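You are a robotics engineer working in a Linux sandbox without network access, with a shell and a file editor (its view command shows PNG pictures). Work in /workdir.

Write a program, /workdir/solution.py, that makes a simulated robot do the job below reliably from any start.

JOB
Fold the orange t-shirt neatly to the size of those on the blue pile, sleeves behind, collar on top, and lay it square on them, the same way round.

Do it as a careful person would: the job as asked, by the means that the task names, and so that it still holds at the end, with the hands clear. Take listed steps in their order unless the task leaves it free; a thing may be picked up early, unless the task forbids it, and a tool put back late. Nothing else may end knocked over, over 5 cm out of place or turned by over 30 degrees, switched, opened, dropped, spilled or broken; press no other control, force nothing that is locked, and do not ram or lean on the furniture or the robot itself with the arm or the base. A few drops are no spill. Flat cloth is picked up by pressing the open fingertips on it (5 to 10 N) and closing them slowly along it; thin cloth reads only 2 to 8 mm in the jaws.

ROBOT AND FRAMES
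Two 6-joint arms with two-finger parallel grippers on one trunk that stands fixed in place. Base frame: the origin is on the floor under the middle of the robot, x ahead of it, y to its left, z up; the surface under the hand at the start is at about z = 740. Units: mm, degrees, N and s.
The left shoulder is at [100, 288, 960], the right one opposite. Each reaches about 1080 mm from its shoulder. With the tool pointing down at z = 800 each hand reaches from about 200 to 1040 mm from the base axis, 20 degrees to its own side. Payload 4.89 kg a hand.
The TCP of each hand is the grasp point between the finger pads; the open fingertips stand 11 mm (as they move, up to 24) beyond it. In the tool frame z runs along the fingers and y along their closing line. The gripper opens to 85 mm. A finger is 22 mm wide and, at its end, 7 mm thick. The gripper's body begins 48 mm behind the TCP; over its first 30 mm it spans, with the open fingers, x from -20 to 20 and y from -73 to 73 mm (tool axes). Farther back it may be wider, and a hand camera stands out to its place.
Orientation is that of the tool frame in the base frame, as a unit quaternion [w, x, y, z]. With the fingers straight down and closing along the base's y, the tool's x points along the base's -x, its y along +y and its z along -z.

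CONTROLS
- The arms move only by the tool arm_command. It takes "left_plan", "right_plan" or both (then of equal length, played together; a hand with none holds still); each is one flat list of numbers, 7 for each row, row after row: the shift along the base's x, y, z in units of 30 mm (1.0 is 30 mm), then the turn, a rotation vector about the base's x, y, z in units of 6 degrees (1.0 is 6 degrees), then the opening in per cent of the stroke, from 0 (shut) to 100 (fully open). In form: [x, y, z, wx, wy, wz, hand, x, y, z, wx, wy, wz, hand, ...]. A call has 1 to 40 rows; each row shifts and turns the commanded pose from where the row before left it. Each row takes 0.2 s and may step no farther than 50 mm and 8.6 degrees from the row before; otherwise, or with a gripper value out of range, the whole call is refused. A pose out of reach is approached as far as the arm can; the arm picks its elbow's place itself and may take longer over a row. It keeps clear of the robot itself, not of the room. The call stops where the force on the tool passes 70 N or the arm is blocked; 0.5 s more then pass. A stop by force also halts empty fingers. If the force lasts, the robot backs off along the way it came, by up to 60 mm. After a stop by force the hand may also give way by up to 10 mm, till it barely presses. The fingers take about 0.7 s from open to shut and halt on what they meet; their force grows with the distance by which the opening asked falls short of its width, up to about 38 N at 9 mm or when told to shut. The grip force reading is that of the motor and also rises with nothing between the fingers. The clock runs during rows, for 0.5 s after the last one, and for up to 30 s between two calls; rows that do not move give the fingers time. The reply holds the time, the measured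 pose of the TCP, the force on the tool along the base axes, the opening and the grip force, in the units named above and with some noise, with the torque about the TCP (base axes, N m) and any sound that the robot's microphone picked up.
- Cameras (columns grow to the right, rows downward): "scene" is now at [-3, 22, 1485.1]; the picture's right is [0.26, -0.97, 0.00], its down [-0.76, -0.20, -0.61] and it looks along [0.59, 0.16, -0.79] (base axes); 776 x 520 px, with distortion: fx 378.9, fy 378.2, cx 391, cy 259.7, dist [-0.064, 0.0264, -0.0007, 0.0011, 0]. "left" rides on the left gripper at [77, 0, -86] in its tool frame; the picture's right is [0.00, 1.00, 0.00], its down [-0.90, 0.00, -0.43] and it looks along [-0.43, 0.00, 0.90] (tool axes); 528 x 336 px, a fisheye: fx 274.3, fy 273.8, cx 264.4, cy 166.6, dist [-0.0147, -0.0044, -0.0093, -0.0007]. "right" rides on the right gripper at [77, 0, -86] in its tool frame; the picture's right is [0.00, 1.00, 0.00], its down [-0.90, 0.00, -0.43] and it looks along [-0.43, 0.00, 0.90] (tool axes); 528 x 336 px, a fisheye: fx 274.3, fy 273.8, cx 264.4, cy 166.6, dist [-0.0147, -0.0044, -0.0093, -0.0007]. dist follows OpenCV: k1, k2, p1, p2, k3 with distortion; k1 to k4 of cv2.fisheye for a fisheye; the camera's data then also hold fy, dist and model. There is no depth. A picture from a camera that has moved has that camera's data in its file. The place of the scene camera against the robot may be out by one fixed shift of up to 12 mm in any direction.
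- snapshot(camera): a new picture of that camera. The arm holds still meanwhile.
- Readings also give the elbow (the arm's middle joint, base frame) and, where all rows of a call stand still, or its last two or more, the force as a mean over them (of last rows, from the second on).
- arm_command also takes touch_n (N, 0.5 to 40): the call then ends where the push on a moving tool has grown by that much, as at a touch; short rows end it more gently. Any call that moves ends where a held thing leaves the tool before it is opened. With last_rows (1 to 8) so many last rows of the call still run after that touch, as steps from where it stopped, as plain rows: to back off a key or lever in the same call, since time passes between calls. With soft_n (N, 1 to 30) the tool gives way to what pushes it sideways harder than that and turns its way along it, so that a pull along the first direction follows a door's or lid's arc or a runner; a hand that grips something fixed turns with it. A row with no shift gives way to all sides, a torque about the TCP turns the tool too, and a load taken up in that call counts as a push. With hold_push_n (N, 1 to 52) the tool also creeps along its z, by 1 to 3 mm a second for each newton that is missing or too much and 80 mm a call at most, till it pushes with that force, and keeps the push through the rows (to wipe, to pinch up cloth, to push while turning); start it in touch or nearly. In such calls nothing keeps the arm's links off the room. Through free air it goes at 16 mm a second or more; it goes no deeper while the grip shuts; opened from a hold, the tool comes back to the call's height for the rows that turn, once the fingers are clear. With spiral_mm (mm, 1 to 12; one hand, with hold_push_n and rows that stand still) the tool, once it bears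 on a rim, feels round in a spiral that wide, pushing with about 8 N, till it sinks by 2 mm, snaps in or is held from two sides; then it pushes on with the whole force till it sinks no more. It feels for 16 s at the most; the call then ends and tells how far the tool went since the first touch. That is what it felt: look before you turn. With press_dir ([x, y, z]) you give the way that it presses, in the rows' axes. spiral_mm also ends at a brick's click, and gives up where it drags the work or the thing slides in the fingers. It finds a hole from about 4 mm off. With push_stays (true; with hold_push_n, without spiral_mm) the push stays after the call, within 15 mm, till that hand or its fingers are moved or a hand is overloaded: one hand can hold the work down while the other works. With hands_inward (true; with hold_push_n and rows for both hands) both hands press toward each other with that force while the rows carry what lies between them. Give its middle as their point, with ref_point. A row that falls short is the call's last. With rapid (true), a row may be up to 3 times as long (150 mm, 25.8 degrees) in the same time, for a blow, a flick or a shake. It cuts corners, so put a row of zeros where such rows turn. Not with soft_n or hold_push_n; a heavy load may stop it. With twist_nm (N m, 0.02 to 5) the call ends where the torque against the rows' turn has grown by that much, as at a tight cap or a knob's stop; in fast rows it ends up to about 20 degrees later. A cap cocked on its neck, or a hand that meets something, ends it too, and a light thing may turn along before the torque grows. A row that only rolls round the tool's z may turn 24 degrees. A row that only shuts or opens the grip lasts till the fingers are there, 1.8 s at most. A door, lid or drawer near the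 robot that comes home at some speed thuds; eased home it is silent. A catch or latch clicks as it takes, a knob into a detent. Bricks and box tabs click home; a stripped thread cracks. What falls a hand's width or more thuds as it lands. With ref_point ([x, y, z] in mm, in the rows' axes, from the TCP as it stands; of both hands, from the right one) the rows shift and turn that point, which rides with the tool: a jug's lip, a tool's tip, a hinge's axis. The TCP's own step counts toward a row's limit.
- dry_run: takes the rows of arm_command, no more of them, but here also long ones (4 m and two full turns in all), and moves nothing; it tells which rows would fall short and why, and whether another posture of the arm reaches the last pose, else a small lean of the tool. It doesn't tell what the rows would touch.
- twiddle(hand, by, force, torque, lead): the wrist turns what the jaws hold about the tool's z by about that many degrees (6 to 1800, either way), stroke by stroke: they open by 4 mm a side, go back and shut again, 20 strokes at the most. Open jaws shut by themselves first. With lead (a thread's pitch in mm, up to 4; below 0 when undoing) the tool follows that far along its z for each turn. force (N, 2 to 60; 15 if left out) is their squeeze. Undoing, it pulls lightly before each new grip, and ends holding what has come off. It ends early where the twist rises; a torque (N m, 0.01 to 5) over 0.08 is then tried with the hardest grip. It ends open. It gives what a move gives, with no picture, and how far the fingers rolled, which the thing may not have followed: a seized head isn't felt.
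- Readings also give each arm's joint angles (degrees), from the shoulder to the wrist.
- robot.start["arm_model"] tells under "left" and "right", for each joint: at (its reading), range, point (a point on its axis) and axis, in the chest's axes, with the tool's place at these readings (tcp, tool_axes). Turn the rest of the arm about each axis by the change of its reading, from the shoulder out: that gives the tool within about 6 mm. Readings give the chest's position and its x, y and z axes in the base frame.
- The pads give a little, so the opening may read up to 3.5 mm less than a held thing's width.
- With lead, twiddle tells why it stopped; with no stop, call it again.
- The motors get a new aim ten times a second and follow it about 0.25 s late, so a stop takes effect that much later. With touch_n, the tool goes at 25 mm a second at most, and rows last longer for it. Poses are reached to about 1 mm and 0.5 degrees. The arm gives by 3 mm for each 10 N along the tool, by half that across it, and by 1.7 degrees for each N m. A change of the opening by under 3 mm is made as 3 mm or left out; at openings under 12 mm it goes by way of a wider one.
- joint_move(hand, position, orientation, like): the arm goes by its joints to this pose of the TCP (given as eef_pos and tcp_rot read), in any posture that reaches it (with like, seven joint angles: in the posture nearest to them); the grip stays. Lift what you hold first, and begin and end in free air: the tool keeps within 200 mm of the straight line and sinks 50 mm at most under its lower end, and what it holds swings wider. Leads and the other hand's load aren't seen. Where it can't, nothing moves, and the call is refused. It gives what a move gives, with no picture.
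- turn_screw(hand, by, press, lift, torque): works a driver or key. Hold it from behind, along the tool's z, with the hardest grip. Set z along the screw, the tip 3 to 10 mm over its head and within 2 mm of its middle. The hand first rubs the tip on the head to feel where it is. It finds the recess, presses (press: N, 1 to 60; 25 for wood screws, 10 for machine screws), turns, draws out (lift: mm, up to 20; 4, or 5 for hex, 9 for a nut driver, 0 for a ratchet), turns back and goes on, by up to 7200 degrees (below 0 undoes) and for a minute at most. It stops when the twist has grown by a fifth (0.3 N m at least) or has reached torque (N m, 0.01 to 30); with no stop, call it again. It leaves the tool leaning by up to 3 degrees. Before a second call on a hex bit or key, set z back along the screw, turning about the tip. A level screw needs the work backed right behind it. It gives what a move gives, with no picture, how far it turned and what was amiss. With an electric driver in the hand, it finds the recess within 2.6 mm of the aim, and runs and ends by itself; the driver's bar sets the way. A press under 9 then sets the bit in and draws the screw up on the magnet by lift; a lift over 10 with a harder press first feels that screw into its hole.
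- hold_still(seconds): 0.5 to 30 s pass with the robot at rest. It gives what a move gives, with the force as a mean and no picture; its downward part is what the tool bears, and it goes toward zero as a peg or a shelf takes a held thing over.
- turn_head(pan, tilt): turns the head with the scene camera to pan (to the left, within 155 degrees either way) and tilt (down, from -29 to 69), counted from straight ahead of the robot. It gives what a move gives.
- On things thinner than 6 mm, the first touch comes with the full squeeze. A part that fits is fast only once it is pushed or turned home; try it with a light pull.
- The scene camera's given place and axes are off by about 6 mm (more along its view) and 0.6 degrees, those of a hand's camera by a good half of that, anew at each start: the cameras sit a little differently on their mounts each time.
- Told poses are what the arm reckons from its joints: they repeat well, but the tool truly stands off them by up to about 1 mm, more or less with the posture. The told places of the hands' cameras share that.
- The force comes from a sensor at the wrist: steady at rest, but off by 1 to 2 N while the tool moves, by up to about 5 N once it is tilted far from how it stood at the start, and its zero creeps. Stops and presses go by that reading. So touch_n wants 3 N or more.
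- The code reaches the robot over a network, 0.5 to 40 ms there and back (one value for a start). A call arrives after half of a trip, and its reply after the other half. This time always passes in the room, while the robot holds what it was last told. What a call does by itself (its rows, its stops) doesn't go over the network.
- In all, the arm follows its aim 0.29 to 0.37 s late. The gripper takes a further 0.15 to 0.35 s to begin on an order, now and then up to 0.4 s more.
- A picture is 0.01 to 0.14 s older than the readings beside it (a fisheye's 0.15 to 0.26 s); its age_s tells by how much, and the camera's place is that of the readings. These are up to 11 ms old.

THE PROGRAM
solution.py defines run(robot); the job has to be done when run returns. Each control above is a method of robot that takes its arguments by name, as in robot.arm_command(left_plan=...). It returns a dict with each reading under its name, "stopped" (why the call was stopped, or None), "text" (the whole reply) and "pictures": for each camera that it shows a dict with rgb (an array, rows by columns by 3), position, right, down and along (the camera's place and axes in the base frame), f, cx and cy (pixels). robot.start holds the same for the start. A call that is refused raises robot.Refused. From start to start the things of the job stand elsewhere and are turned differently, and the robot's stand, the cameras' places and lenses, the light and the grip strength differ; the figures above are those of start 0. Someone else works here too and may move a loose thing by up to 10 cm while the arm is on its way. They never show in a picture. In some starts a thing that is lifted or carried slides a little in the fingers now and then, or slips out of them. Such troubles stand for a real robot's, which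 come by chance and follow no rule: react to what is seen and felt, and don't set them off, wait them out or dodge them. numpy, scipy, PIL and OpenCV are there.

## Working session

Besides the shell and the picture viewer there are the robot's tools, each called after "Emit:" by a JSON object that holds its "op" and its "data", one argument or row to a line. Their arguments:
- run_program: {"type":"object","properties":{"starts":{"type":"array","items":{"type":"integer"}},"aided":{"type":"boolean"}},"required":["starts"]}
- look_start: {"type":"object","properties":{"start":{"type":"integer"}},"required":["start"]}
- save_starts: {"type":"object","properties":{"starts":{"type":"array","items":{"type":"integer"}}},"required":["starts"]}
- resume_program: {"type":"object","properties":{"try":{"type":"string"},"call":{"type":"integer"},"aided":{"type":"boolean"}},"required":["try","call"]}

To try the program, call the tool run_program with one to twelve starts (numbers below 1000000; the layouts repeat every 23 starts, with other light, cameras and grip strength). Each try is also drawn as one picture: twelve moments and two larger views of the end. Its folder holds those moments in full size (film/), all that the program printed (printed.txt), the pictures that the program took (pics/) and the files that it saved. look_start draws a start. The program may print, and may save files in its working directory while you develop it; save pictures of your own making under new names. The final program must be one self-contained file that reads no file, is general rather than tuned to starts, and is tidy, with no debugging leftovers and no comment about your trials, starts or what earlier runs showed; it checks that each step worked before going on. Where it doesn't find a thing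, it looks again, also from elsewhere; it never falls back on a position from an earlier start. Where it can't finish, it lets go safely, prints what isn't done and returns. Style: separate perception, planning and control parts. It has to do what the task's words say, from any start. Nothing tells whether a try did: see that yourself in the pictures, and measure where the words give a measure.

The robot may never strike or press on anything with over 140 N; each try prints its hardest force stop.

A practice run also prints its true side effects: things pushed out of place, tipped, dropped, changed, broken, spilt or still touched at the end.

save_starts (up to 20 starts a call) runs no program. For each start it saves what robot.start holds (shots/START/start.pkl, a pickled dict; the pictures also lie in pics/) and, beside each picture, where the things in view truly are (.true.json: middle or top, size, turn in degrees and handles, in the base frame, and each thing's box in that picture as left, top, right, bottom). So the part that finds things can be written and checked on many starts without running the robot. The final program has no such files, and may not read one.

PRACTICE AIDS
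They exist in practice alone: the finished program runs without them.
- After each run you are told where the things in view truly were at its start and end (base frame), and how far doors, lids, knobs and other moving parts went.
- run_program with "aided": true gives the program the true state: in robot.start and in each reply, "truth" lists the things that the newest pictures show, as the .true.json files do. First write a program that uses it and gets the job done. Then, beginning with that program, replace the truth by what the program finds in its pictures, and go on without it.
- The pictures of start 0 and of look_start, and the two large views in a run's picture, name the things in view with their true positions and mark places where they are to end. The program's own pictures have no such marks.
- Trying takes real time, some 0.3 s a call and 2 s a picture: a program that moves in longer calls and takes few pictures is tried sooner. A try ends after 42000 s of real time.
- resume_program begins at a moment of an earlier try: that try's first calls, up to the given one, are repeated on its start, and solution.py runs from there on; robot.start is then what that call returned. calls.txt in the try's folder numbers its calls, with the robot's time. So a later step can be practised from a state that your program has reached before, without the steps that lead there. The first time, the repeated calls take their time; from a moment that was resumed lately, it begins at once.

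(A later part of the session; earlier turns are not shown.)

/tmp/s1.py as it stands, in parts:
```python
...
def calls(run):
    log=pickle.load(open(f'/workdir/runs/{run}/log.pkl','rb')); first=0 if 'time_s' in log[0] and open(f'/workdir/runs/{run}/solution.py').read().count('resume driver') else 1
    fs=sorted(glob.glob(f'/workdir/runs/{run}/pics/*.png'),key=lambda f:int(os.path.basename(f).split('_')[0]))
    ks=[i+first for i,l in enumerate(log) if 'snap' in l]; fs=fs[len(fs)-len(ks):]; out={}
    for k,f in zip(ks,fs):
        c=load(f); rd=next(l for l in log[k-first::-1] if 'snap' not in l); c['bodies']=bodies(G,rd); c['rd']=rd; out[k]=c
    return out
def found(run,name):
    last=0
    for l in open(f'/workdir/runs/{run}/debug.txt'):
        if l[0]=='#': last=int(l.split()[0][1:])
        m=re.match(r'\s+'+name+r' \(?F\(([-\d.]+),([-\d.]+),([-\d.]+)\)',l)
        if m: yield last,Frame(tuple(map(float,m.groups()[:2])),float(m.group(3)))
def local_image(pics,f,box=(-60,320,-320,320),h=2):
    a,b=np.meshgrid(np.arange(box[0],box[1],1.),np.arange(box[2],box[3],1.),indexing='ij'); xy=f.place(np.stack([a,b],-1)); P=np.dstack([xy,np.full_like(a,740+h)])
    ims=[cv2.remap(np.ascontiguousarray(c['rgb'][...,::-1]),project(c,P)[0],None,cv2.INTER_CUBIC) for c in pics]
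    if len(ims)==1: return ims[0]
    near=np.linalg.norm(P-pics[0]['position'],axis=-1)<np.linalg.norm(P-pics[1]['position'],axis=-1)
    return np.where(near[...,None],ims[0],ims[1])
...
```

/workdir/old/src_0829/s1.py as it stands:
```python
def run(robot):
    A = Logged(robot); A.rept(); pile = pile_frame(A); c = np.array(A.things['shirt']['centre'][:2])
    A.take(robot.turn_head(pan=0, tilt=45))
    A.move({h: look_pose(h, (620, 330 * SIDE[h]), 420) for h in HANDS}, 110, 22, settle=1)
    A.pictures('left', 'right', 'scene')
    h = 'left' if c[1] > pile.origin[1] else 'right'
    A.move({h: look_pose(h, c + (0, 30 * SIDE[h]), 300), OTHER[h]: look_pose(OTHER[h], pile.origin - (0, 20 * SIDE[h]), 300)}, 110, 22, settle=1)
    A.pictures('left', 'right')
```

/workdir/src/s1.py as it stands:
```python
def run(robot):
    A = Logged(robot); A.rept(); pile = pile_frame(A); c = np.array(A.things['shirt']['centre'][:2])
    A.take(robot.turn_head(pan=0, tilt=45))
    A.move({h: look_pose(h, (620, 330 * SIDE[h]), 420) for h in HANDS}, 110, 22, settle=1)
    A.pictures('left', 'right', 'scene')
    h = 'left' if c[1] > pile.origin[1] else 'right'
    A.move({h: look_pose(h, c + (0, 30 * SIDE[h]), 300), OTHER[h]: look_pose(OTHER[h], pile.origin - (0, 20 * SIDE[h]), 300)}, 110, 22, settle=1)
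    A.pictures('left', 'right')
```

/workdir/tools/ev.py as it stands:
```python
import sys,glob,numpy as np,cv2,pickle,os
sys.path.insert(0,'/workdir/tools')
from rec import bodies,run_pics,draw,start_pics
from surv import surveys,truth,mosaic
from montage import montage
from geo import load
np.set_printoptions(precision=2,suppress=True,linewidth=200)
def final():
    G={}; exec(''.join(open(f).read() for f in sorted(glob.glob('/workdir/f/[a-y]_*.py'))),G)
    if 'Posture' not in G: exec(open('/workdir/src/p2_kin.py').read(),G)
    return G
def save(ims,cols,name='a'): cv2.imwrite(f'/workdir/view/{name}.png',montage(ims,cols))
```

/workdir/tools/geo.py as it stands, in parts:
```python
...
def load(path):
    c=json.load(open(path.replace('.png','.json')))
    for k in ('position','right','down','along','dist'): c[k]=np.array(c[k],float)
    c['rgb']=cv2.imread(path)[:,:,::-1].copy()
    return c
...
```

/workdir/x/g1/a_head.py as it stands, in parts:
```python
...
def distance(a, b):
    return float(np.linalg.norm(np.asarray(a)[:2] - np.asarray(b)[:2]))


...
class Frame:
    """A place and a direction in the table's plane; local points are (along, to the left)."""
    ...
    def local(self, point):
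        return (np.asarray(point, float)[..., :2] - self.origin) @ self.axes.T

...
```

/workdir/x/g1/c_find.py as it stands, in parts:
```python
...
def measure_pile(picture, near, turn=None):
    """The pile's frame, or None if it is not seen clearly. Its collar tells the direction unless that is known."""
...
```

```bash
cd /workdir; sed -n 1040,1341p solution.py
```

```text
class Job:
    """The steps of the job. Each checks its result and raises Setback if the shirt has to be taken up anew."""

    def __init__(self, robot):
        self.hands = Hands(robot)
        self.table = self.pile = self.layout = None
        self.home = None  # where the pile stood before it was slid
        self.hint = None  # near which place the shirt is best taken up
        self.missed = []  # where that has just failed

    def attempt(self):
        if self.layout is None or not self.hands.holds(self.layout.lead):
            self.take_corner()
        self.take_opposite_corner()
        self.take_sleeves()
        self.take_hem()
        shirt, grips = self.take_cuffs(self.fold_in_half())
        self.fold_sides(shirt, grips)
        self.stack(shirt)
        self.smooth()
        self.inspect()

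    def view(self, pictures, height=2.0):
        """The shirt as the pictures show it. Notes it if they also show that the pile has been moved."""
        self.follow_pile(pictures)
        return TopView(pictures, self.table, self.table, orange, height)

    def follow_pile(self, pictures):
        if self.pile:
            self.place_pile(track_pile(pictures, self.pile))

    def place_pile(self, pile):
        self.pile, self.layout = pile, Layout(self.table, pile, self.layout and self.layout.lead)

    def overview(self, pan, x, y):
        """Pictures of the table from both hands and the head."""
        self.hands.turn_head(pan, 45)
        return self.hands.look({hand: (x, y * SIDE[hand]) for hand in HANDS}, 540) + self.hands.pictures("scene")

    def survey(self):
        """Finds the table, the pile and the shirt, from further places if need be. Returns the last two."""
        places, pictures = ((0, 620, 330), (25, 850, 400), (-25, 500, 200)), []
        if not self.hands.gains:
            self.hands.gains = dict(zip((*HANDS, "scene"), colour_gains(self.overview(*places[0]))))
        for place in places:
            pictures += self.overview(*place)
            self.table = self.table or find_table(pictures)
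            if self.table:
                pile, shirt = find_pile(pictures, self.table), find_shirt(pictures, self.table)
                if shirt is not None and (pile is not None or self.pile):
                    self.follow_pile(pictures)
                    return pile, shirt
        raise Setback("the pile or the shirt is not to be seen")

    def measure_pile(self, near):
        """Looks at the pile from above, from other places too if need be."""
        hand = "left" if near[1] > (self.table[2] + self.table[3]) / 2 else "right"
        for shift, height in (((0, 0), 420), ((-50, 0), 340), ((40, 50 * SIDE[hand]), 500)):
            picture, = self.hands.look({hand: near + shift}, height)
            pile = measure_pile(picture, near, self.pile and self.pile.turn)
            if pile:
                return self.place_pile(pile)
        raise Setback("the pile is not seen clearly")

    def take_corner(self):
        hands = self.hands
        pile, shirt = self.survey()
        if self.pile is None:
            self.measure_pile(pile)
        lead, other = self.layout.lead, self.layout.other
        if on_pile(self.pile, shirt, 40).mean() > 0.75:
            hands.move({lead: resting(lead), other: viewpoint(other, self.pile.origin, 420)}, 110)
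            hands.pinch({other: TopGrip(self.pile)}, self.table)
            self.put_down(other)
            _, shirt = self.survey()
        target = shirt.mean(0) if self.hint is None else (shirt.mean(0) + self.hint) / 2
        hands.move({other: resting(other), lead: viewpoint(lead, target, 420)}, 110, 1)
        points = self.view(hands.pictures(lead), 6).blob(shirt.mean(0))
        hint, self.hint = self.hint, None
        if len(points) < 1000:
            raise Setback("the shirt is not seen clearly")
        grip = choose_corner(points, lead, self.pile, hint, self.missed)
        self.missed.append(grip.centre)
        hands.pinch({lead: grip}, self.table)
        self.missed.clear()

    def lay_rope(self, hand, watch):
        """Lets the shirt hang from one hand and lays it down at full length; the other hand goes to watch."""
        hands, way = self.hands, self.layout.rope(hand)
        yaw = hands.facing(hand, way[-1][0] - way[0][0])
        top, *down = [within_reach(hand, Pose(above(place, height), yaw)) for place, height in way]
        pose = hands.pose(hand)
        lifted = within_reach(hand, pose.but((0, 0, max(TABLE_Z + 250 - pose.tip[2], 0))))
        hands.reach({hand: [lifted, top], OTHER[hand]: [None, resting(OTHER[hand])]}, 80, 1)
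        hands.reach({hand: down, OTHER[hand]: [None, None, watch]}, 48, 1)

    def put_down(self, hand):
        """Lays down the shirt that one hand holds and lets go. Its far end is then a corner to take it up by."""
        self.lay_rope(hand, None)
        self.hands.release({hand: np.array([0.0, SIDE[hand]])})
        self.hint = self.layout.rope(hand)[0][0] + (0, 60 * self.layout.free)

    def take_opposite_corner(self):
        lead, other = self.layout.lead, self.layout.other
        way = np.array([0.0, SIDE[other]])
        self.lay_rope(lead, viewpoint(other, self.layout.rope(lead)[0][0] - 60 * way, 450))
        points = self.view(self.hands.pictures(other), 4).blob()
        if len(points) < 1000:
            points = self.view(self.hands.look({other: self.layout.rope(lead)[0][0]}, 540) + self.hands.pictures("scene"), 4).blob()
        if len(points) < 1000:
            raise Setback("the shirt's far end is not to be seen")
        grip = TipGrip.farthest(points, way)
        if on_pile(self.pile, grip.centre, 25):
            raise Setback("the shirt's far end lies at the pile")
        if distance(grip.centre, self.hands.pose(lead).tip) < 370:
            self.hands.release({lead: -way})
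            self.hint = grip.centre
            raise Setback("the shirt hung doubled")
        self.hands.pinch({other: grip}, self.table)

    def take_sleeves(self):
        hands, lead, other, laid = self.hands, self.layout.lead, self.layout.other, self.layout.first_lay
        ends = hands.lay(laid, 320, min(hands.span() - 10, 490))
        hands.release({other: unit(laid.direction((1, laid.side(other))))})
        view = self.view(hands.look({other: laid.place((-190, 60 * laid.side(other)))}, 520))
        sleeves = find_sleeves(view, laid, ends)
        if sleeves is None or distance(sleeves[lead][0], ends[lead]) > 60:
            hands.release({lead: unit(laid.direction((1, laid.side(lead))))})
        if sleeves is None:
            self.hint = find_trailing_corner(view, laid)
            raise Setback("the shirt did not open out")
        hands.pinch({hand: TipGrip(*sleeves[hand]) for hand in HANDS if not hands.holds(hand)}, self.table)

    def take_hem(self):
        hands, laid = self.hands, self.layout.second_lay
        ends = hands.lay(laid, 360, 425)
        hands.release({hand: unit(laid.direction((1, laid.side(hand)))) for hand in HANDS})
        self.hint = ends[self.layout.lead]
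        shirt, match = find_skirt(self.view(hands.look(dict.fromkeys(HANDS, laid.place((-220, 0))), 500)), laid)
        if match < 0.45:
            raise Setback("the shirt's hem does not lie flat")
        self.hint = None
        hands.pinch({hand: EdgeGrip(shirt.place(mirror(HEM - (16, 0), shirt.side(hand))), shirt.side(hand) * shirt.axes[1], shirt.axes[0])
                     for hand in HANDS}, self.table)

    def fold_in_half(self):
        """Draws the shirt onto the table collar first and takes its hem back onto its shoulders. Returns the shirt's frame."""
        hands, place = self.hands, self.layout.folding_place()
        yaws, span = hands.hang(place, -DRAG, LENGTH + 40, 305, 10)
        way = ((20 - DRAG, LENGTH - 6), (200 - DRAG, 325), (375 - DRAG, 200), (325, 200), (255, 170))
        watch = {hand: within_reach(hand, pose.but(yaw=pose.yaw - 62 * place.side(hand), lean=(-9, -8 * SIDE[hand])))
                 for hand, pose in pair(place, yaws, 200, 155, span).items()}
        hands.reach(together([pair(place, yaws, along, height, span) for along, height in way] + [watch]), 48, 1)
        view = self.view(hands.pictures(*HANDS))
        collar, match = find_collar(view, place.moved(15))
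        shirt = Frame(collar.origin, angle(place.place((325, 0)) - collar.origin)) if match > 0.5 else place.moved(15)
        yaws, end = hands.yaws(shirt), 2 * FOLD - LENGTH + 23
        hands.reach(together([pair(shirt, yaws, along, height, span) for along, height in ((end + 90, 120), (end + 25, 55), (end, 14))]))
        hands.release({hand: unit(shirt.direction((-1, 2 * shirt.side(hand)))) for hand in HANDS})
        if match > 0.5 and shows_front(view, collar):
            self.hint = shirt.place(mirror(SLEEVE_TIP, shirt.side(self.layout.other)))
            raise Setback("the shirt lies face up")
        self.hint = shirt.place(mirror(SLEEVE_TIP, shirt.side(self.layout.lead)))
        if match <= 0.5:
            raise Setback("the shirt's collar does not lie flat")
        return shirt

    def take_cuffs(self, shirt):
        """Pinches both sleeves. Returns the shirt's frame and the grips."""
        view = self.view(self.hands.look(dict.fromkeys(HANDS, shirt.place((130, 0))), 450))
        shirt, match = find_halved(view, shirt)
        cuffs = {hand: find_cuff(view, shirt, shirt.side(hand)) for hand in HANDS}
        if match < 0.35 or None in cuffs.values():
            raise Setback("the halved shirt does not lie flat")
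        grips = {hand: EdgeGrip(*cuff) for hand, cuff in cuffs.items()}
        self.hands.pinch(grips, self.table)
        self.hint = None
        return shirt, grips

    def fold_sides(self, shirt, grips):
        """One hand holds its cuff while the other takes its side over the middle; then the first follows."""
        hands, lead, other = self.hands, self.layout.lead, self.layout.other
        for hand, height, slant in ((lead, 16, 0), (other, 25, 33)):
            arc, onward = side_fold(hand, hands.pose(hand), shirt, grips[hand], height, slant)
            hands.reach({hand: arc}, 60)
            hands.release({hand: onward}, 40)
            if hand == lead:
                hands.move({lead: viewpoint(lead, shirt.place((120, 430 * shirt.side(lead))), 420)}, 110)

    def slide_pile(self, goal, axes):
        """Pushes the pile to a place, along one of its axes after the other, with the open fingers low on its side."""
        hands = self.hands
        for axis in np.repeat(axes, 2):
            by = self.pile.local(goal)[axis]
            hand, poses, done = push(self.pile, axis, by)
            if abs(done) < 15:
                continue
            start, way = poses[0], self.pile.axes[axis]
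            hands.move({OTHER[hand]: resting(OTHER[hand]), hand: [None, within_reach(hand, start.but((0, 0, 160)))]}, 110)
            hands.reach({hand: [start.but((0, 0, 45)), start]}, 24)
            if not hands.move({hand: poses[1:]}, 18):
                done += (hands.pose(hand).tip - poses[-1].tip)[:2] @ way
            hands.move({hand: [within_reach(hand, hands.pose(hand).but((*(-np.sign(by) * away * way), up)))
                               for away, up in ((25, 6), (40, 160))]}, 60)
            self.place_pile(Frame(self.pile.origin + done * way, self.pile.turn))
        if distance(self.pile.origin, goal) > 30:
            raise Setback("the pile could not be slid")

    def stack(self, shirt):
        """Takes the package by its folded end and lays it over onto the pile, slid into reach if need be."""
        hands, lead, other = self.hands, self.layout.lead, self.layout.other
        self.measure_pile(self.pile.origin)
        goal = stacking_place(self.table, self.pile, shirt).origin
        if distance(goal, self.pile.origin) > 15:
            self.home = self.home or self.pile
            self.slide_pile(goal, (0, 1))
            self.measure_pile(self.pile.origin)
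        due = shirt.moved(PILE_SIZE[0] / 2)
        hands.move({other: viewpoint(other, self.pile.origin, 420), lead: viewpoint(lead, due.origin, 420)}, 110, 1)
        pictures = hands.pictures(lead, other)
        self.follow_pile(pictures)
        measures = measure_folded(pictures[0], due, self.table, 12)
        if measures is None:
            raise Setback("the folded shirt is not to be seen")
        package, (length, width), _ = measures
        if np.abs((length, width) - PILE_SIZE).max() > 30:
            raise Setback("the folded shirt measures %.0f by %.0f mm" % (length, width))
        fold = package.moved(length / 2)
        grips = {}
        for hand in HANDS:
            side = fold.side(hand)
            grips[hand] = EdgeGrip(fold.place((0, side * (width / 2 - 22))), fold.axes[0], side * fold.axes[1], 20, 29, 7,
                                   outward=side * fold.axes[1], thickness=8, scoop=9, yaw=-90 * SIDE[hand], press=10, least=3.0)
        hands.pinch(grips, self.table)
        span, yaws, depths = hands.span(), hands.yaws(fold), {hand: grip.bite - 8 for hand, grip in grips.items()}
        lift = together([pair(fold, yaws, along, height, span + wider)
                         for along, height, wider in ((-15, 30, 3), (-80, 160, 10), (-190, length + 30, 16))])
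        over = stacking(self.pile, hands.yaws(self.pile), length, span + 18, depths)
        hands.reach({hand: lift[hand] + over[hand][:1] for hand in HANDS}, 70, 1)
        self.follow_pile(hands.pictures(*HANDS))
        hands.reach(stacking(self.pile, hands.yaws(self.pile), length, span + 18, depths, 36), 40)
        hands.release(dict.fromkeys(HANDS, self.pile.axes[0]), 30)

    def smooth(self):
        """Pats the shirt flat on the pile."""
        hands, lead, other = self.hands, self.layout.lead, self.layout.other
        poses = pats(other, self.pile)
        hands.move({lead: resting(lead), other: [None, poses[0].but((0, 0, 100))]}, 110)
        for pose in poses:
            hands.move({other: [pose.but((0, 0, 55)), pose.but((0, 0, 18)), pose]})
            hands.move({other: pose.but((0, 0, 55))}, 60)

    def inspect(self):
        """Measures the shirt against the pile under it."""
        measures = measure_folded(*self.hands.look({self.layout.other: self.pile.origin}, 460), self.pile, self.table, PILE_HEIGHT + 8)
        if measures is None:
            raise Setback("the shirt is not on the pile")
        middle, size, stray = measures
        off = (np.abs(self.pile.local(middle.origin)) + np.abs(size - PILE_SIZE) / 2).max()
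        print("The shirt measures %.0f by %.0f mm and lies within %.0f mm of the pile's edges." % (*size, off))
        if max(*np.abs(size - PILE_SIZE), off) > 22 or stray > 16:
            raise Setback("the shirt does not lie square on the pile")

    def recover(self, keep):
        """After a setback, leaves the shirt in the lead hand if that still holds it and may keep it, else on the table."""
        hands = self.hands
        holder = self.layout and next((hand for hand in (self.layout.lead, self.layout.other) if hands.holds(hand)), None)
        free = {hand: unit(shoulder(hand)[:2] - hands.pose(hand).tip[:2]) for hand in HANDS
                if hand != holder and (hands.opening[hand] == 0 or hands.pose(hand).tip[2] < TABLE_Z + 100)}
        if free:
            hands.release(free)
        if holder and not (keep and holder == self.layout.lead):
            try:
                self.put_down(holder)
            except Setback as setback:
                print("Setback: %s." % setback)
                hands.release({holder: np.array([0.0, SIDE[holder]])})

    def leave(self):
        """Pushes the pile back to where it stood, and takes the hands away."""
        try:
            if self.home:
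                self.slide_pile(self.home.origin, (1, 0))
        except Setback as setback:
            print("Not done: the pile is not back in its place, as %s." % setback)
        self.hands.move({hand: resting(hand) for hand in HANDS}, 110)


def run(robot):
    job, last = Job(robot), None
    for tries_left in reversed(range(ATTEMPTS)):
        try:
            job.attempt()
            break
        except (Setback, robot.Refused) as setback:
            print("Setback: %s." % setback)
            job.recover(keep=tries_left > 0 and str(setback) != last)
            last = str(setback)
    else:
        print("Not done: the shirt does not lie folded on the pile.")
    job.leave()
```

View /workdir/runs/037_start200/film.png

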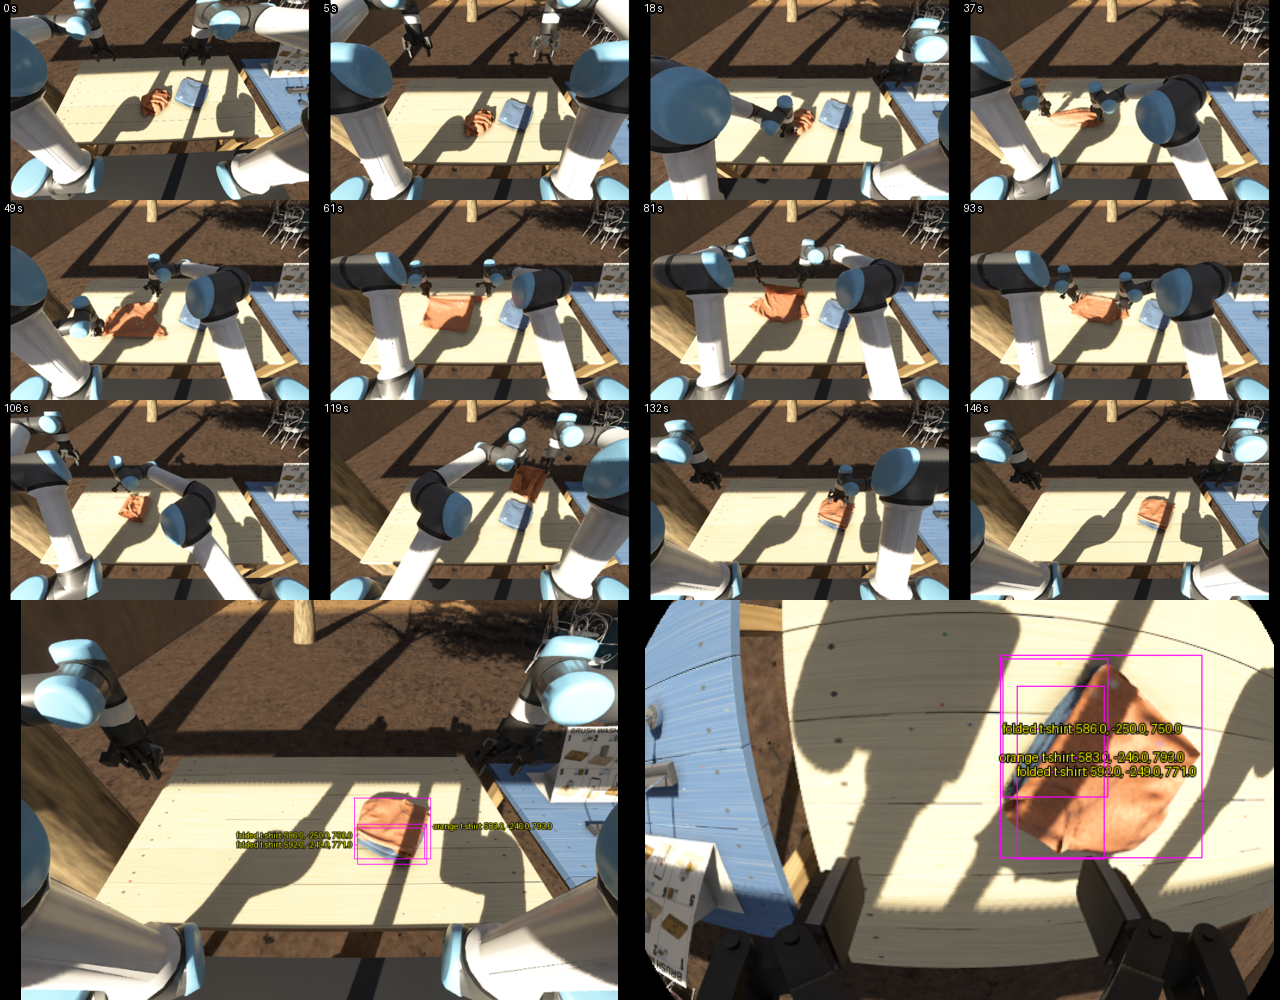

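```bash
cd /workdir; cat /tmp/s1.py; cat runs/037_start200/calls.txt | cut -c1-150 | sed -n 48,122p; ls runs/037_start200 runs/037_start200/film
```

```text
import sys,re; sys.path.insert(0,'/workdir/tools')
from ev import *
G=final(); globals().update({k:v for k,v in G.items() if k[0]!='_'})
def calls(run):
    log=pickle.load(open(f'/workdir/runs/{run}/log.pkl','rb')); first=0 if 'time_s' in log[0] and open(f'/workdir/runs/{run}/solution.py').read().count('resume driver') else 1
    fs=sorted(glob.glob(f'/workdir/runs/{run}/pics/*.png'),key=lambda f:int(os.path.basename(f).split('_')[0]))
    ks=[i+first for i,l in enumerate(log) if 'snap' in l]; fs=fs[len(fs)-len(ks):]; out={}
    for k,f in zip(ks,fs):
        c=load(f); rd=next(l for l in log[k-first::-1] if 'snap' not in l); c['bodies']=bodies(G,rd); c['rd']=rd; out[k]=c
    return out
def found(run,name):
    last=0
    for l in open(f'/workdir/runs/{run}/debug.txt'):
        if l[0]=='#': last=int(l.split()[0][1:])
        m=re.match(r'\s+'+name+r' \(?F\(([-\d.]+),([-\d.]+),([-\d.]+)\)',l)
        if m: yield last,Frame(tuple(map(float,m.groups()[:2])),float(m.group(3)))
def local_image(pics,f,box=(-60,320,-320,320),h=2):
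    a,b=np.meshgrid(np.arange(box[0],box[1],1.),np.arange(box[2],box[3],1.),indexing='ij'); xy=f.place(np.stack([a,b],-1)); P=np.dstack([xy,np.full_like(a,740+h)])
    ims=[cv2.remap(np.ascontiguousarray(c['rgb'][...,::-1]),project(c,P)[0],None,cv2.INTER_CUBIC) for c in pics]
    if len(ims)==1: return ims[0]
    near=np.linalg.norm(P-pics[0]['position'],axis=-1)<np.linalg.norm(P-pics[1]['position'],axis=-1)
    return np.where(near[...,None],ims[0],ims[1])
if __name__=='__main__':
  ims=[]
  for run in sys.argv[1:]:
    C=calls(run)
    for k,f in found(run,'find_halved'):
        pics=[C[k+1],C[k+2]]; im=local_image(pics,f).copy()
        line=np.array([NECK,SLEEVE_TIP,SLEEVE_END,ARMPIT,(FOLD,173)]); line=np.vstack([line,mirror(line[::-1])])
        cv2.polylines(im,[(line[:,::-1]+(320,60)).astype(np.int32)],True,(0,255,0),1)
        v=TopView(pics,around(f.place((130,0)),400)); t=''
        for s in (-1,1):
            al=np.array([60,80,100,120,140,160,180]); o,c=v.edges(f.place(np.column_stack([al,np.full(7,220*s)])),np.tile(s*f.axes[1],(7,1)),60,10); t+=str((220+o).astype(int))
        print(run,k,t)
        cv2.putText(im,run+' #%d'%k,(4,14),0,.5,(255,0,0)); ims.append(im)
  save(ims,3)
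48 70.0 s arm_command
49 71.7 s arm_command
50 74.0 s arm_command
51 74.8 s arm_command
52 81.1 s arm_command
53 81.1 s snapshot
54 81.1 s snapshot
55 85.2 s arm_command
56 87.2 s arm_command
57 88.9 s arm_command
58 88.9 s snapshot
59 88.9 s snapshot
60 91.5 s arm_command
61 91.5 s snapshot
62 91.5 s snapshot
63 93.3 s arm_command
64 94.8 s arm_command
65 96.6 s arm_command
66 98.9 s arm_command
67 100.5 s arm_command
68 103.4 s arm_command
69 105.6 s arm_command
70 107.5 s arm_command
71 107.5 s snapshot
72 109.5 s arm_command
73 109.5 s snapshot
74 109.5 s snapshot
75 111.8 s arm_command
76 111.8 s snapshot
77 111.8 s snapshot
78 113.6 s arm_command
79 115.1 s arm_command
80 119.3 s arm_command
81 119.3 s snapshot
82 119.3 s snapshot
83 122.9 s arm_command
84 125.6 s arm_command
85 128.8 s arm_command
86 130.1 s arm_command
87 130.9 s arm_command
88 132.4 s arm_command
89 133.2 s arm_command
90 134.7 s arm_command
91 135.5 s arm_command
92 137.0 s arm_command
93 137.8 s arm_command
94 139.3 s arm_command
95 140.1 s arm_command
96 141.6 s arm_command
97 142.4 s arm_command
98 143.9 s arm_command
99 143.9 s snapshot
100 146.3 s arm_command
runs/037_start200:
calls.txt
film
film.png
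pics
printed.txt
solution.py

runs/037_start200/film:
00_0s.png
01_5s.png
02_18s.png
03_37s.png
04_49s.png
05_61s.png
06_81s.png
07_93s.png
08_106s.png
09_119s.png
10_132s.png
11_146s.png
```

```bash
cd /workdir; python3 - <<'E'
import cv2,numpy as np
names=['051_left','052_right','064_left','065_right','070_left','071_right','073_left','074_right','088_left','089_right','086_right','119_right']
ims=[]
for n in names:
    im=cv2.imread(f'runs/037_start200/pics/{n}.png'); cv2.putText(im,n,(4,14),0,.5,(255,0,0)); ims.append(im)
rows=[np.hstack(ims[i:i+3]) for i in range(0,12,3)]
cv2.imwrite('view/b.png',np.vstack(rows))
E
```

```text
(no output)
```

View /workdir/view/b.png

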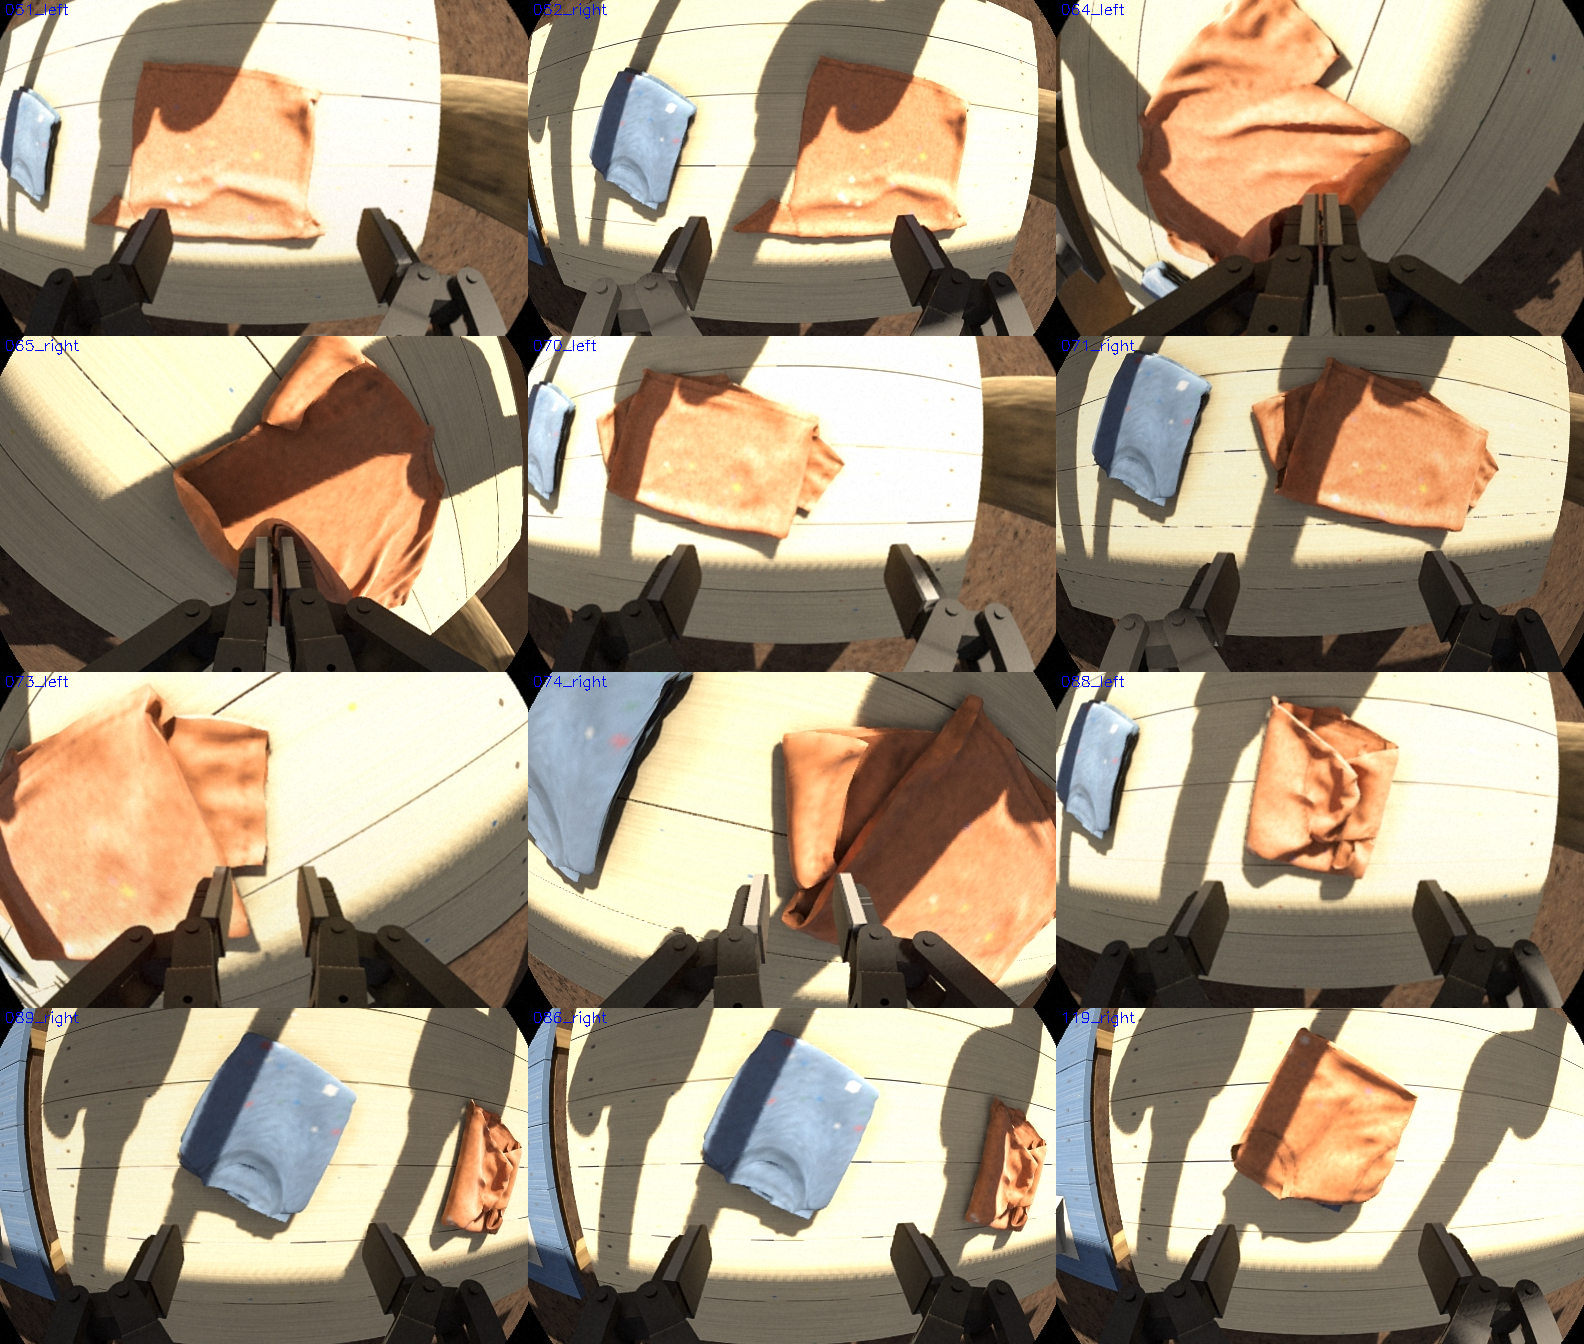

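```bash
cd /workdir; ls runs | tr '\n' ' '; echo; cat /tmp/t10.py; cat /tmp/w6.py; sed -n 1,80p tools/ev.py
```

```text
003_start0 004_start14 004_start15 005_start14 005_start15 006_start13 006_start5 007_start13 007_start5 008_start5 009_start5 010_start5 011_start5 012_start5 013_start100 013_start101 013_start102 013_start103 013_start92 013_start93 013_start94 013_start95 013_start96 013_start97 013_start98 013_start99 014_start104 014_start105 014_start106 014_start107 014_start108 014_start109 014_start110 014_start111 014_start112 014_start113 014_start114 015_start5 016_start13 016_start8 017_start8 018_start13 019_start8 020_start8 021_start27 021_start30 022_start26 022_start34 023_start26 023_start30 024_start47 024_start50 025_start19 026_start65 026_start70 027_start43 027_start59 028_start33 028_start44 028_start46 028_start49 029_start37 029_start38 029_start39 029_start41 029_start45 029_start48 029_start52 029_start53 030_start28 030_start31 030_start32 030_start35 030_start40 030_start41 030_start42 030_start48 030_start52 030_start57 030_start70 030_start73 031_start118 031_start122 031_start123 031_start125 031_start128 031_start129 031_start130 031_start133 031_start135 031_start136 031_start42 031_start73 034_start1009 034_start1011 034_start1015 034_start1023 034_start1024 034_start1026 034_start1028 034_start1029 034_start1032 034_start123 034_start16 034_start22 035_start1009 035_start1026 035_start1032 035_start1041 035_start1042 035_start1043 035_start1044 035_start1045 035_start1046 035_start123 035_start125 035_start16 036_start1009 036_start1032 036_start123 036_start125 036_start140 036_start142 036_start145 036_start149 036_start151 036_start157 036_start159 036_start16 037_start200 037_start201 037_start202 037_start203 037_start204 037_start205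 037_start206 037_start207 037_start208 037_start209 037_start210 037_start211 
from t1 import *
R=[]
for d in sorted(glob.glob('/workdir/runs/02[7-9]*')+glob.glob('/workdir/runs/03*')):
    run=os.path.basename(d)
    if not os.path.exists(d+'/debug.txt'): continue
    L=open(d+'/debug.txt').read().split('\n'); log=pickle.load(open(d+'/log.pkl','rb'))
    for i,l in enumerate(L):
        if 'The shirt measures' not in l: continue
        j=max(k for k in range(i) if 'measure_folded' in L[k]); k=int(L[max(k for k in range(j) if L[k][:1]=='#')].split()[0][1:])+1
        pile=[f for kk,f in found(run,'measure_pile') if kk<k][-1]
        sh=pl=None
        for e in log[:k+2]:
            T=e.get('truth') if 'snap' in e else None
            T=(T['things'] if isinstance(T,dict) else T) or []
            for t in T:
                if 'orange' in t['name']: sh=t
                elif t['centre'][2]>765: pl=t
        if sh is None: continue
        P=Frame(pl['centre'],pile.turn+wrap(pl['yaw']+90-pile.turn,180)); c=P.local(np.array(sh['corners'])); 
        a=np.sort(c[:,0]); b=np.sort(c[:,1]); e=np.array([a[:2].mean()+122,a[2:].mean()-122,b[:2].mean()+107.5,b[2:].mean()-107.5])
        tw=wrap(angle(c[1]-c[0]),90); side='B' if pile.origin[1]>0 else 'A'
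        R.append((side,*e,tw,*P.local(sh['centre']),*(P.local(sh['neck'])+(122,0))))
        print(run,side,'edges',e.round(),'size %d %d'%(244+e[1]-e[0],215+e[3]-e[2]),'twist %.1f'%tw,'(pile turn err %.1f)'%(pile.turn-P.turn),'centroid',P.local(sh['centre']).round(),'neck',(P.local(sh['neck'])+(122,0)).round(),'open',sh['lies_open'],'|',l[22:70])
for s in 'AB':
    A=np.array([r[1:] for r in R if r[0]==s]); print(s,A.mean(0).round(1),A.std(0).round(1))
from s1 import *
ims=[]
def rect(im,k,m,col): cv2.rectangle(im,(int(k*(160-107.5-m)),int(k*(170-122-m))),(int(k*(160+107.5+m)),int(k*(170+122+m))),col,1)
for run in sys.argv[1:]:
    C=calls(run); k=1.4; M=list(found(run,'measure_folded')); pile=list(found(run,'measure_pile'))[-1][1]
    im=cv2.resize(local_image([C[M[-1][0]+1]],pile,(-170,170,-160,160),55),None,fx=k,fy=k,interpolation=cv2.INTER_CUBIC); rect(im,k,0,(255,0,0)); rect(im,k,15,(0,200,0)); cv2.putText(im,run,(4,14),0,.5,(255,0,0)); ims.append(im)
save(ims,4)
import sys,glob,numpy as np,cv2,pickle,os
sys.path.insert(0,'/workdir/tools')
from rec import bodies,run_pics,draw,start_pics
from surv import surveys,truth,mosaic
from montage import montage
from geo import load
np.set_printoptions(precision=2,suppress=True,linewidth=200)
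def final():
    G={}; exec(''.join(open(f).read() for f in sorted(glob.glob('/workdir/f/[a-y]_*.py'))),G)
    if 'Posture' not in G: exec(open('/workdir/src/p2_kin.py').read(),G)
    return G
def save(ims,cols,name='a'): cv2.imwrite(f'/workdir/view/{name}.png',montage(ims,cols))
```

```bash
cd /workdir; cat > /tmp/x1.py <<'E'
"""collect inspect pictures: (run, picture, pile frame, table, true neck offset)"""
from s1 import *
out=[]
for d in sorted(glob.glob('/workdir/runs/02[7-9]*')+glob.glob('/workdir/runs/03*')):
    run=os.path.basename(d)
    if os.path.exists(d+'/debug.txt'):
        L=open(d+'/debug.txt').read().split('\n'); log=pickle.load(open(d+'/log.pkl','rb')); C=None
        for i,l in enumerate(L):
            if 'The shirt measures' not in l: continue
            try:
                C=C or calls(run)
                j=max(k for k in range(i) if 'measure_folded' in L[k]); k=int(L[max(k for k in range(j) if L[k][:1]=='#')].split()[0][1:])+1
                pile=[f for kk,f in found(run,'measure_pile') if kk<k][-1]
            except Exception as e: print(run,e); continue
            sh=None
            for e in log[:k+2]:
                T=e.get('truth') if 'snap' in e else None
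                T=(T['things'] if isinstance(T,dict) else T) or []
                for t in T:
                    if 'orange' in t['name']: sh=t
            if k not in C: print(run,'no pic',k); continue
            c=dict(C[k]); c.pop('rd')
            out.append((run+'#%d'%k,c,(pile.origin,pile.turn),None if sh is None else pile.local(sh['neck'])))
    elif run.startswith('037'):
        fs=sorted(glob.glob(f'/workdir/runs/{run}/pics/*.png'),key=lambda f:int(os.path.basename(f).split('_')[0]))
        c=load(fs[-1]); c['bodies']=[]; near=c['position'][:2]+(15,0); pile=None
        for f in fs[-2:-9:-1]:
            if 'scene' in f: continue
            p=load(f); p['bodies']=[]
            if abs(p['position'][2]-1160)<25 and distance(p['position'],near)<150:
                pile=measure_pile(p,near)
                if pile: break
        if pile is None: print(run,'no pile'); continue
        out.append((run,c,(pile.origin,pile.turn),None))
pickle.dump(out,open('/tmp/finals.pkl','wb')); print(len(out))
for o in out: print(o[0],None if o[3] is None else o[3].round(),o[1]['position'].round())
E
cd /tmp && python3 x1.py
```

```text
57
027_start43#101 [-107.    0.] [ 499.  417. 1200.]
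027_start59#107 [-112.   19.] [ 681. -327. 1200.]
028_start33#97 [-113.   15.] [ 686.  157. 1200.]
028_start44#101 [-107.    9.] [ 706.  252. 1200.]
028_start46#98 [-96.   8.] [ 488. -133. 1200.]
028_start49#109 [-115.   11.] [ 632.  -73. 1201.]
029_start37#94 [-112.   -3.] [ 568. -332. 1201.]
029_start38#174 [-109.   25.] [ 500. -470. 1201.]
029_start39#95 [-117.   11.] [ 572. -250. 1200.]
029_start41#286 [-113.   13.] [ 664.  347. 1202.]
029_start45#105 [-119.   -7.] [ 689. -231. 1200.]
029_start53#102 [-106.  -12.] [ 704.  304. 1200.]
030_start28#96 [-115.   16.] [ 545. -240. 1200.]
030_start31#100 [-102.   10.] [ 678.  320. 1200.]
030_start32#149 [-111.   -2.] [ 699. -329. 1201.]
030_start35#93 [-111.   28.] [ 507. -188. 1201.]
030_start40#100 [-112.    7.] [ 589. -243. 1200.]
030_start41#144 [-102.    2.] [ 720.  228. 1201.]
030_start48#102 [-115.   16.] [ 736. -334. 1201.]
030_start52#97 [-117.   -9.] [ 627. -332. 1201.]
030_start57#131 [-113.  -11.] [ 647. -387. 1200.]
030_start70#94 [-121.   -1.] [ 642. -144. 1200.]
031_start118#124 [-114.   15.] [ 634.  -73. 1200.]
031_start122#95 [-119.   -5.] [ 699.  350. 1200.]
031_start128#146 [-125.   17.] [ 705. -324. 1200.]
031_start129#96 [-113.    0.] [ 568. -329. 1201.]
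031_start130#101 [-112.    1.] [ 500. -473. 1200.]
031_start133#131 [-113.   -1.] [ 686.  336. 1200.]
031_start135#103 [-110.   -6.] [ 503.  432. 1200.]
031_start136#103 [-117.  -22.] [ 712.  252. 1200.]
031_start136#239 [-107.   -6.] [ 714.  252. 1200.]
031_start42#100 [-124.  -17.] [ 724. -184. 1201.]
031_start73#103 [-120.    6.] [ 680. -270. 1200.]
036_start1009#105 [-103.    4.] [ 504.  422. 1200.]
036_start123#107 [-110.   10.] [ 674.  316. 1200.]
036_start125#102 [-104.   -7.] [ 700.  152. 1200.]
036_start140#100 [-119.  -17.] [ 735. -344. 1201.]
036_start142#109 [-127.   -9.] [ 659. -278. 1200.]
036_start145#106 [-114.  -13.] [ 710.  311. 1201.]
036_start149#106 [-122.   -2.] [ 692. -349. 1201.]
036_start151#107 [-125.    2.] [ 693. -328. 1201.]
036_start157#202 [-114.   10.] [ 716. -166. 1201.]
036_start159#222 [-111.   -6.] [ 696.  241. 1200.]
036_start16#104 [-120.   31.] [ 569. -250. 1200.]
036_start16#238 [-116.   -6.] [ 570. -252. 1201.]
037_start200 None [ 575. -250. 1201.]
037_start201 None [ 589. -246. 1200.]
037_start202 None [ 680.  340. 1200.]
037_start203 None [ 718. -164. 1201.]
037_start204 None [ 493.  428. 1201.]
037_start205 None [ 704.  246. 1200.]
037_start206 None [ 680. -267. 1200.]
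037_start207 None [ 485. -137. 1201.]
037_start208 None [ 642. -144. 1200.]
037_start209 None [ 741. -332. 1201.]
037_start210 None [ 635.  -74. 1201.]
037_start211 None [ 676. -272. 1200.]
```

```bash
cd /workdir; cat > /tmp/x2.py <<'E'
from s1 import *
F=pickle.load(open('/tmp/finals.pkl','rb'))
ims=[]
for name,c,(o,t),neck in F:
    pile=Frame(o,t); im=local_image([c],pile,(-145,25,-130,130),55); im=cv2.resize(im,None,fx=1.0,fy=1.0,interpolation=cv2.INTER_CUBIC).copy()
    cv2.putText(im,name[2:],(2,165),0,.4,(255,0,0)); 
    if neck is not None: cv2.circle(im,(int(neck[1]+130),int(neck[0]+145)),2,(255,0,0),-1)
    ims.append(im)
save(ims[:30],6,'a'); save(ims[30:],6,'b')
E
cd /tmp && python3 x2.py
```

```text
(no output)
```

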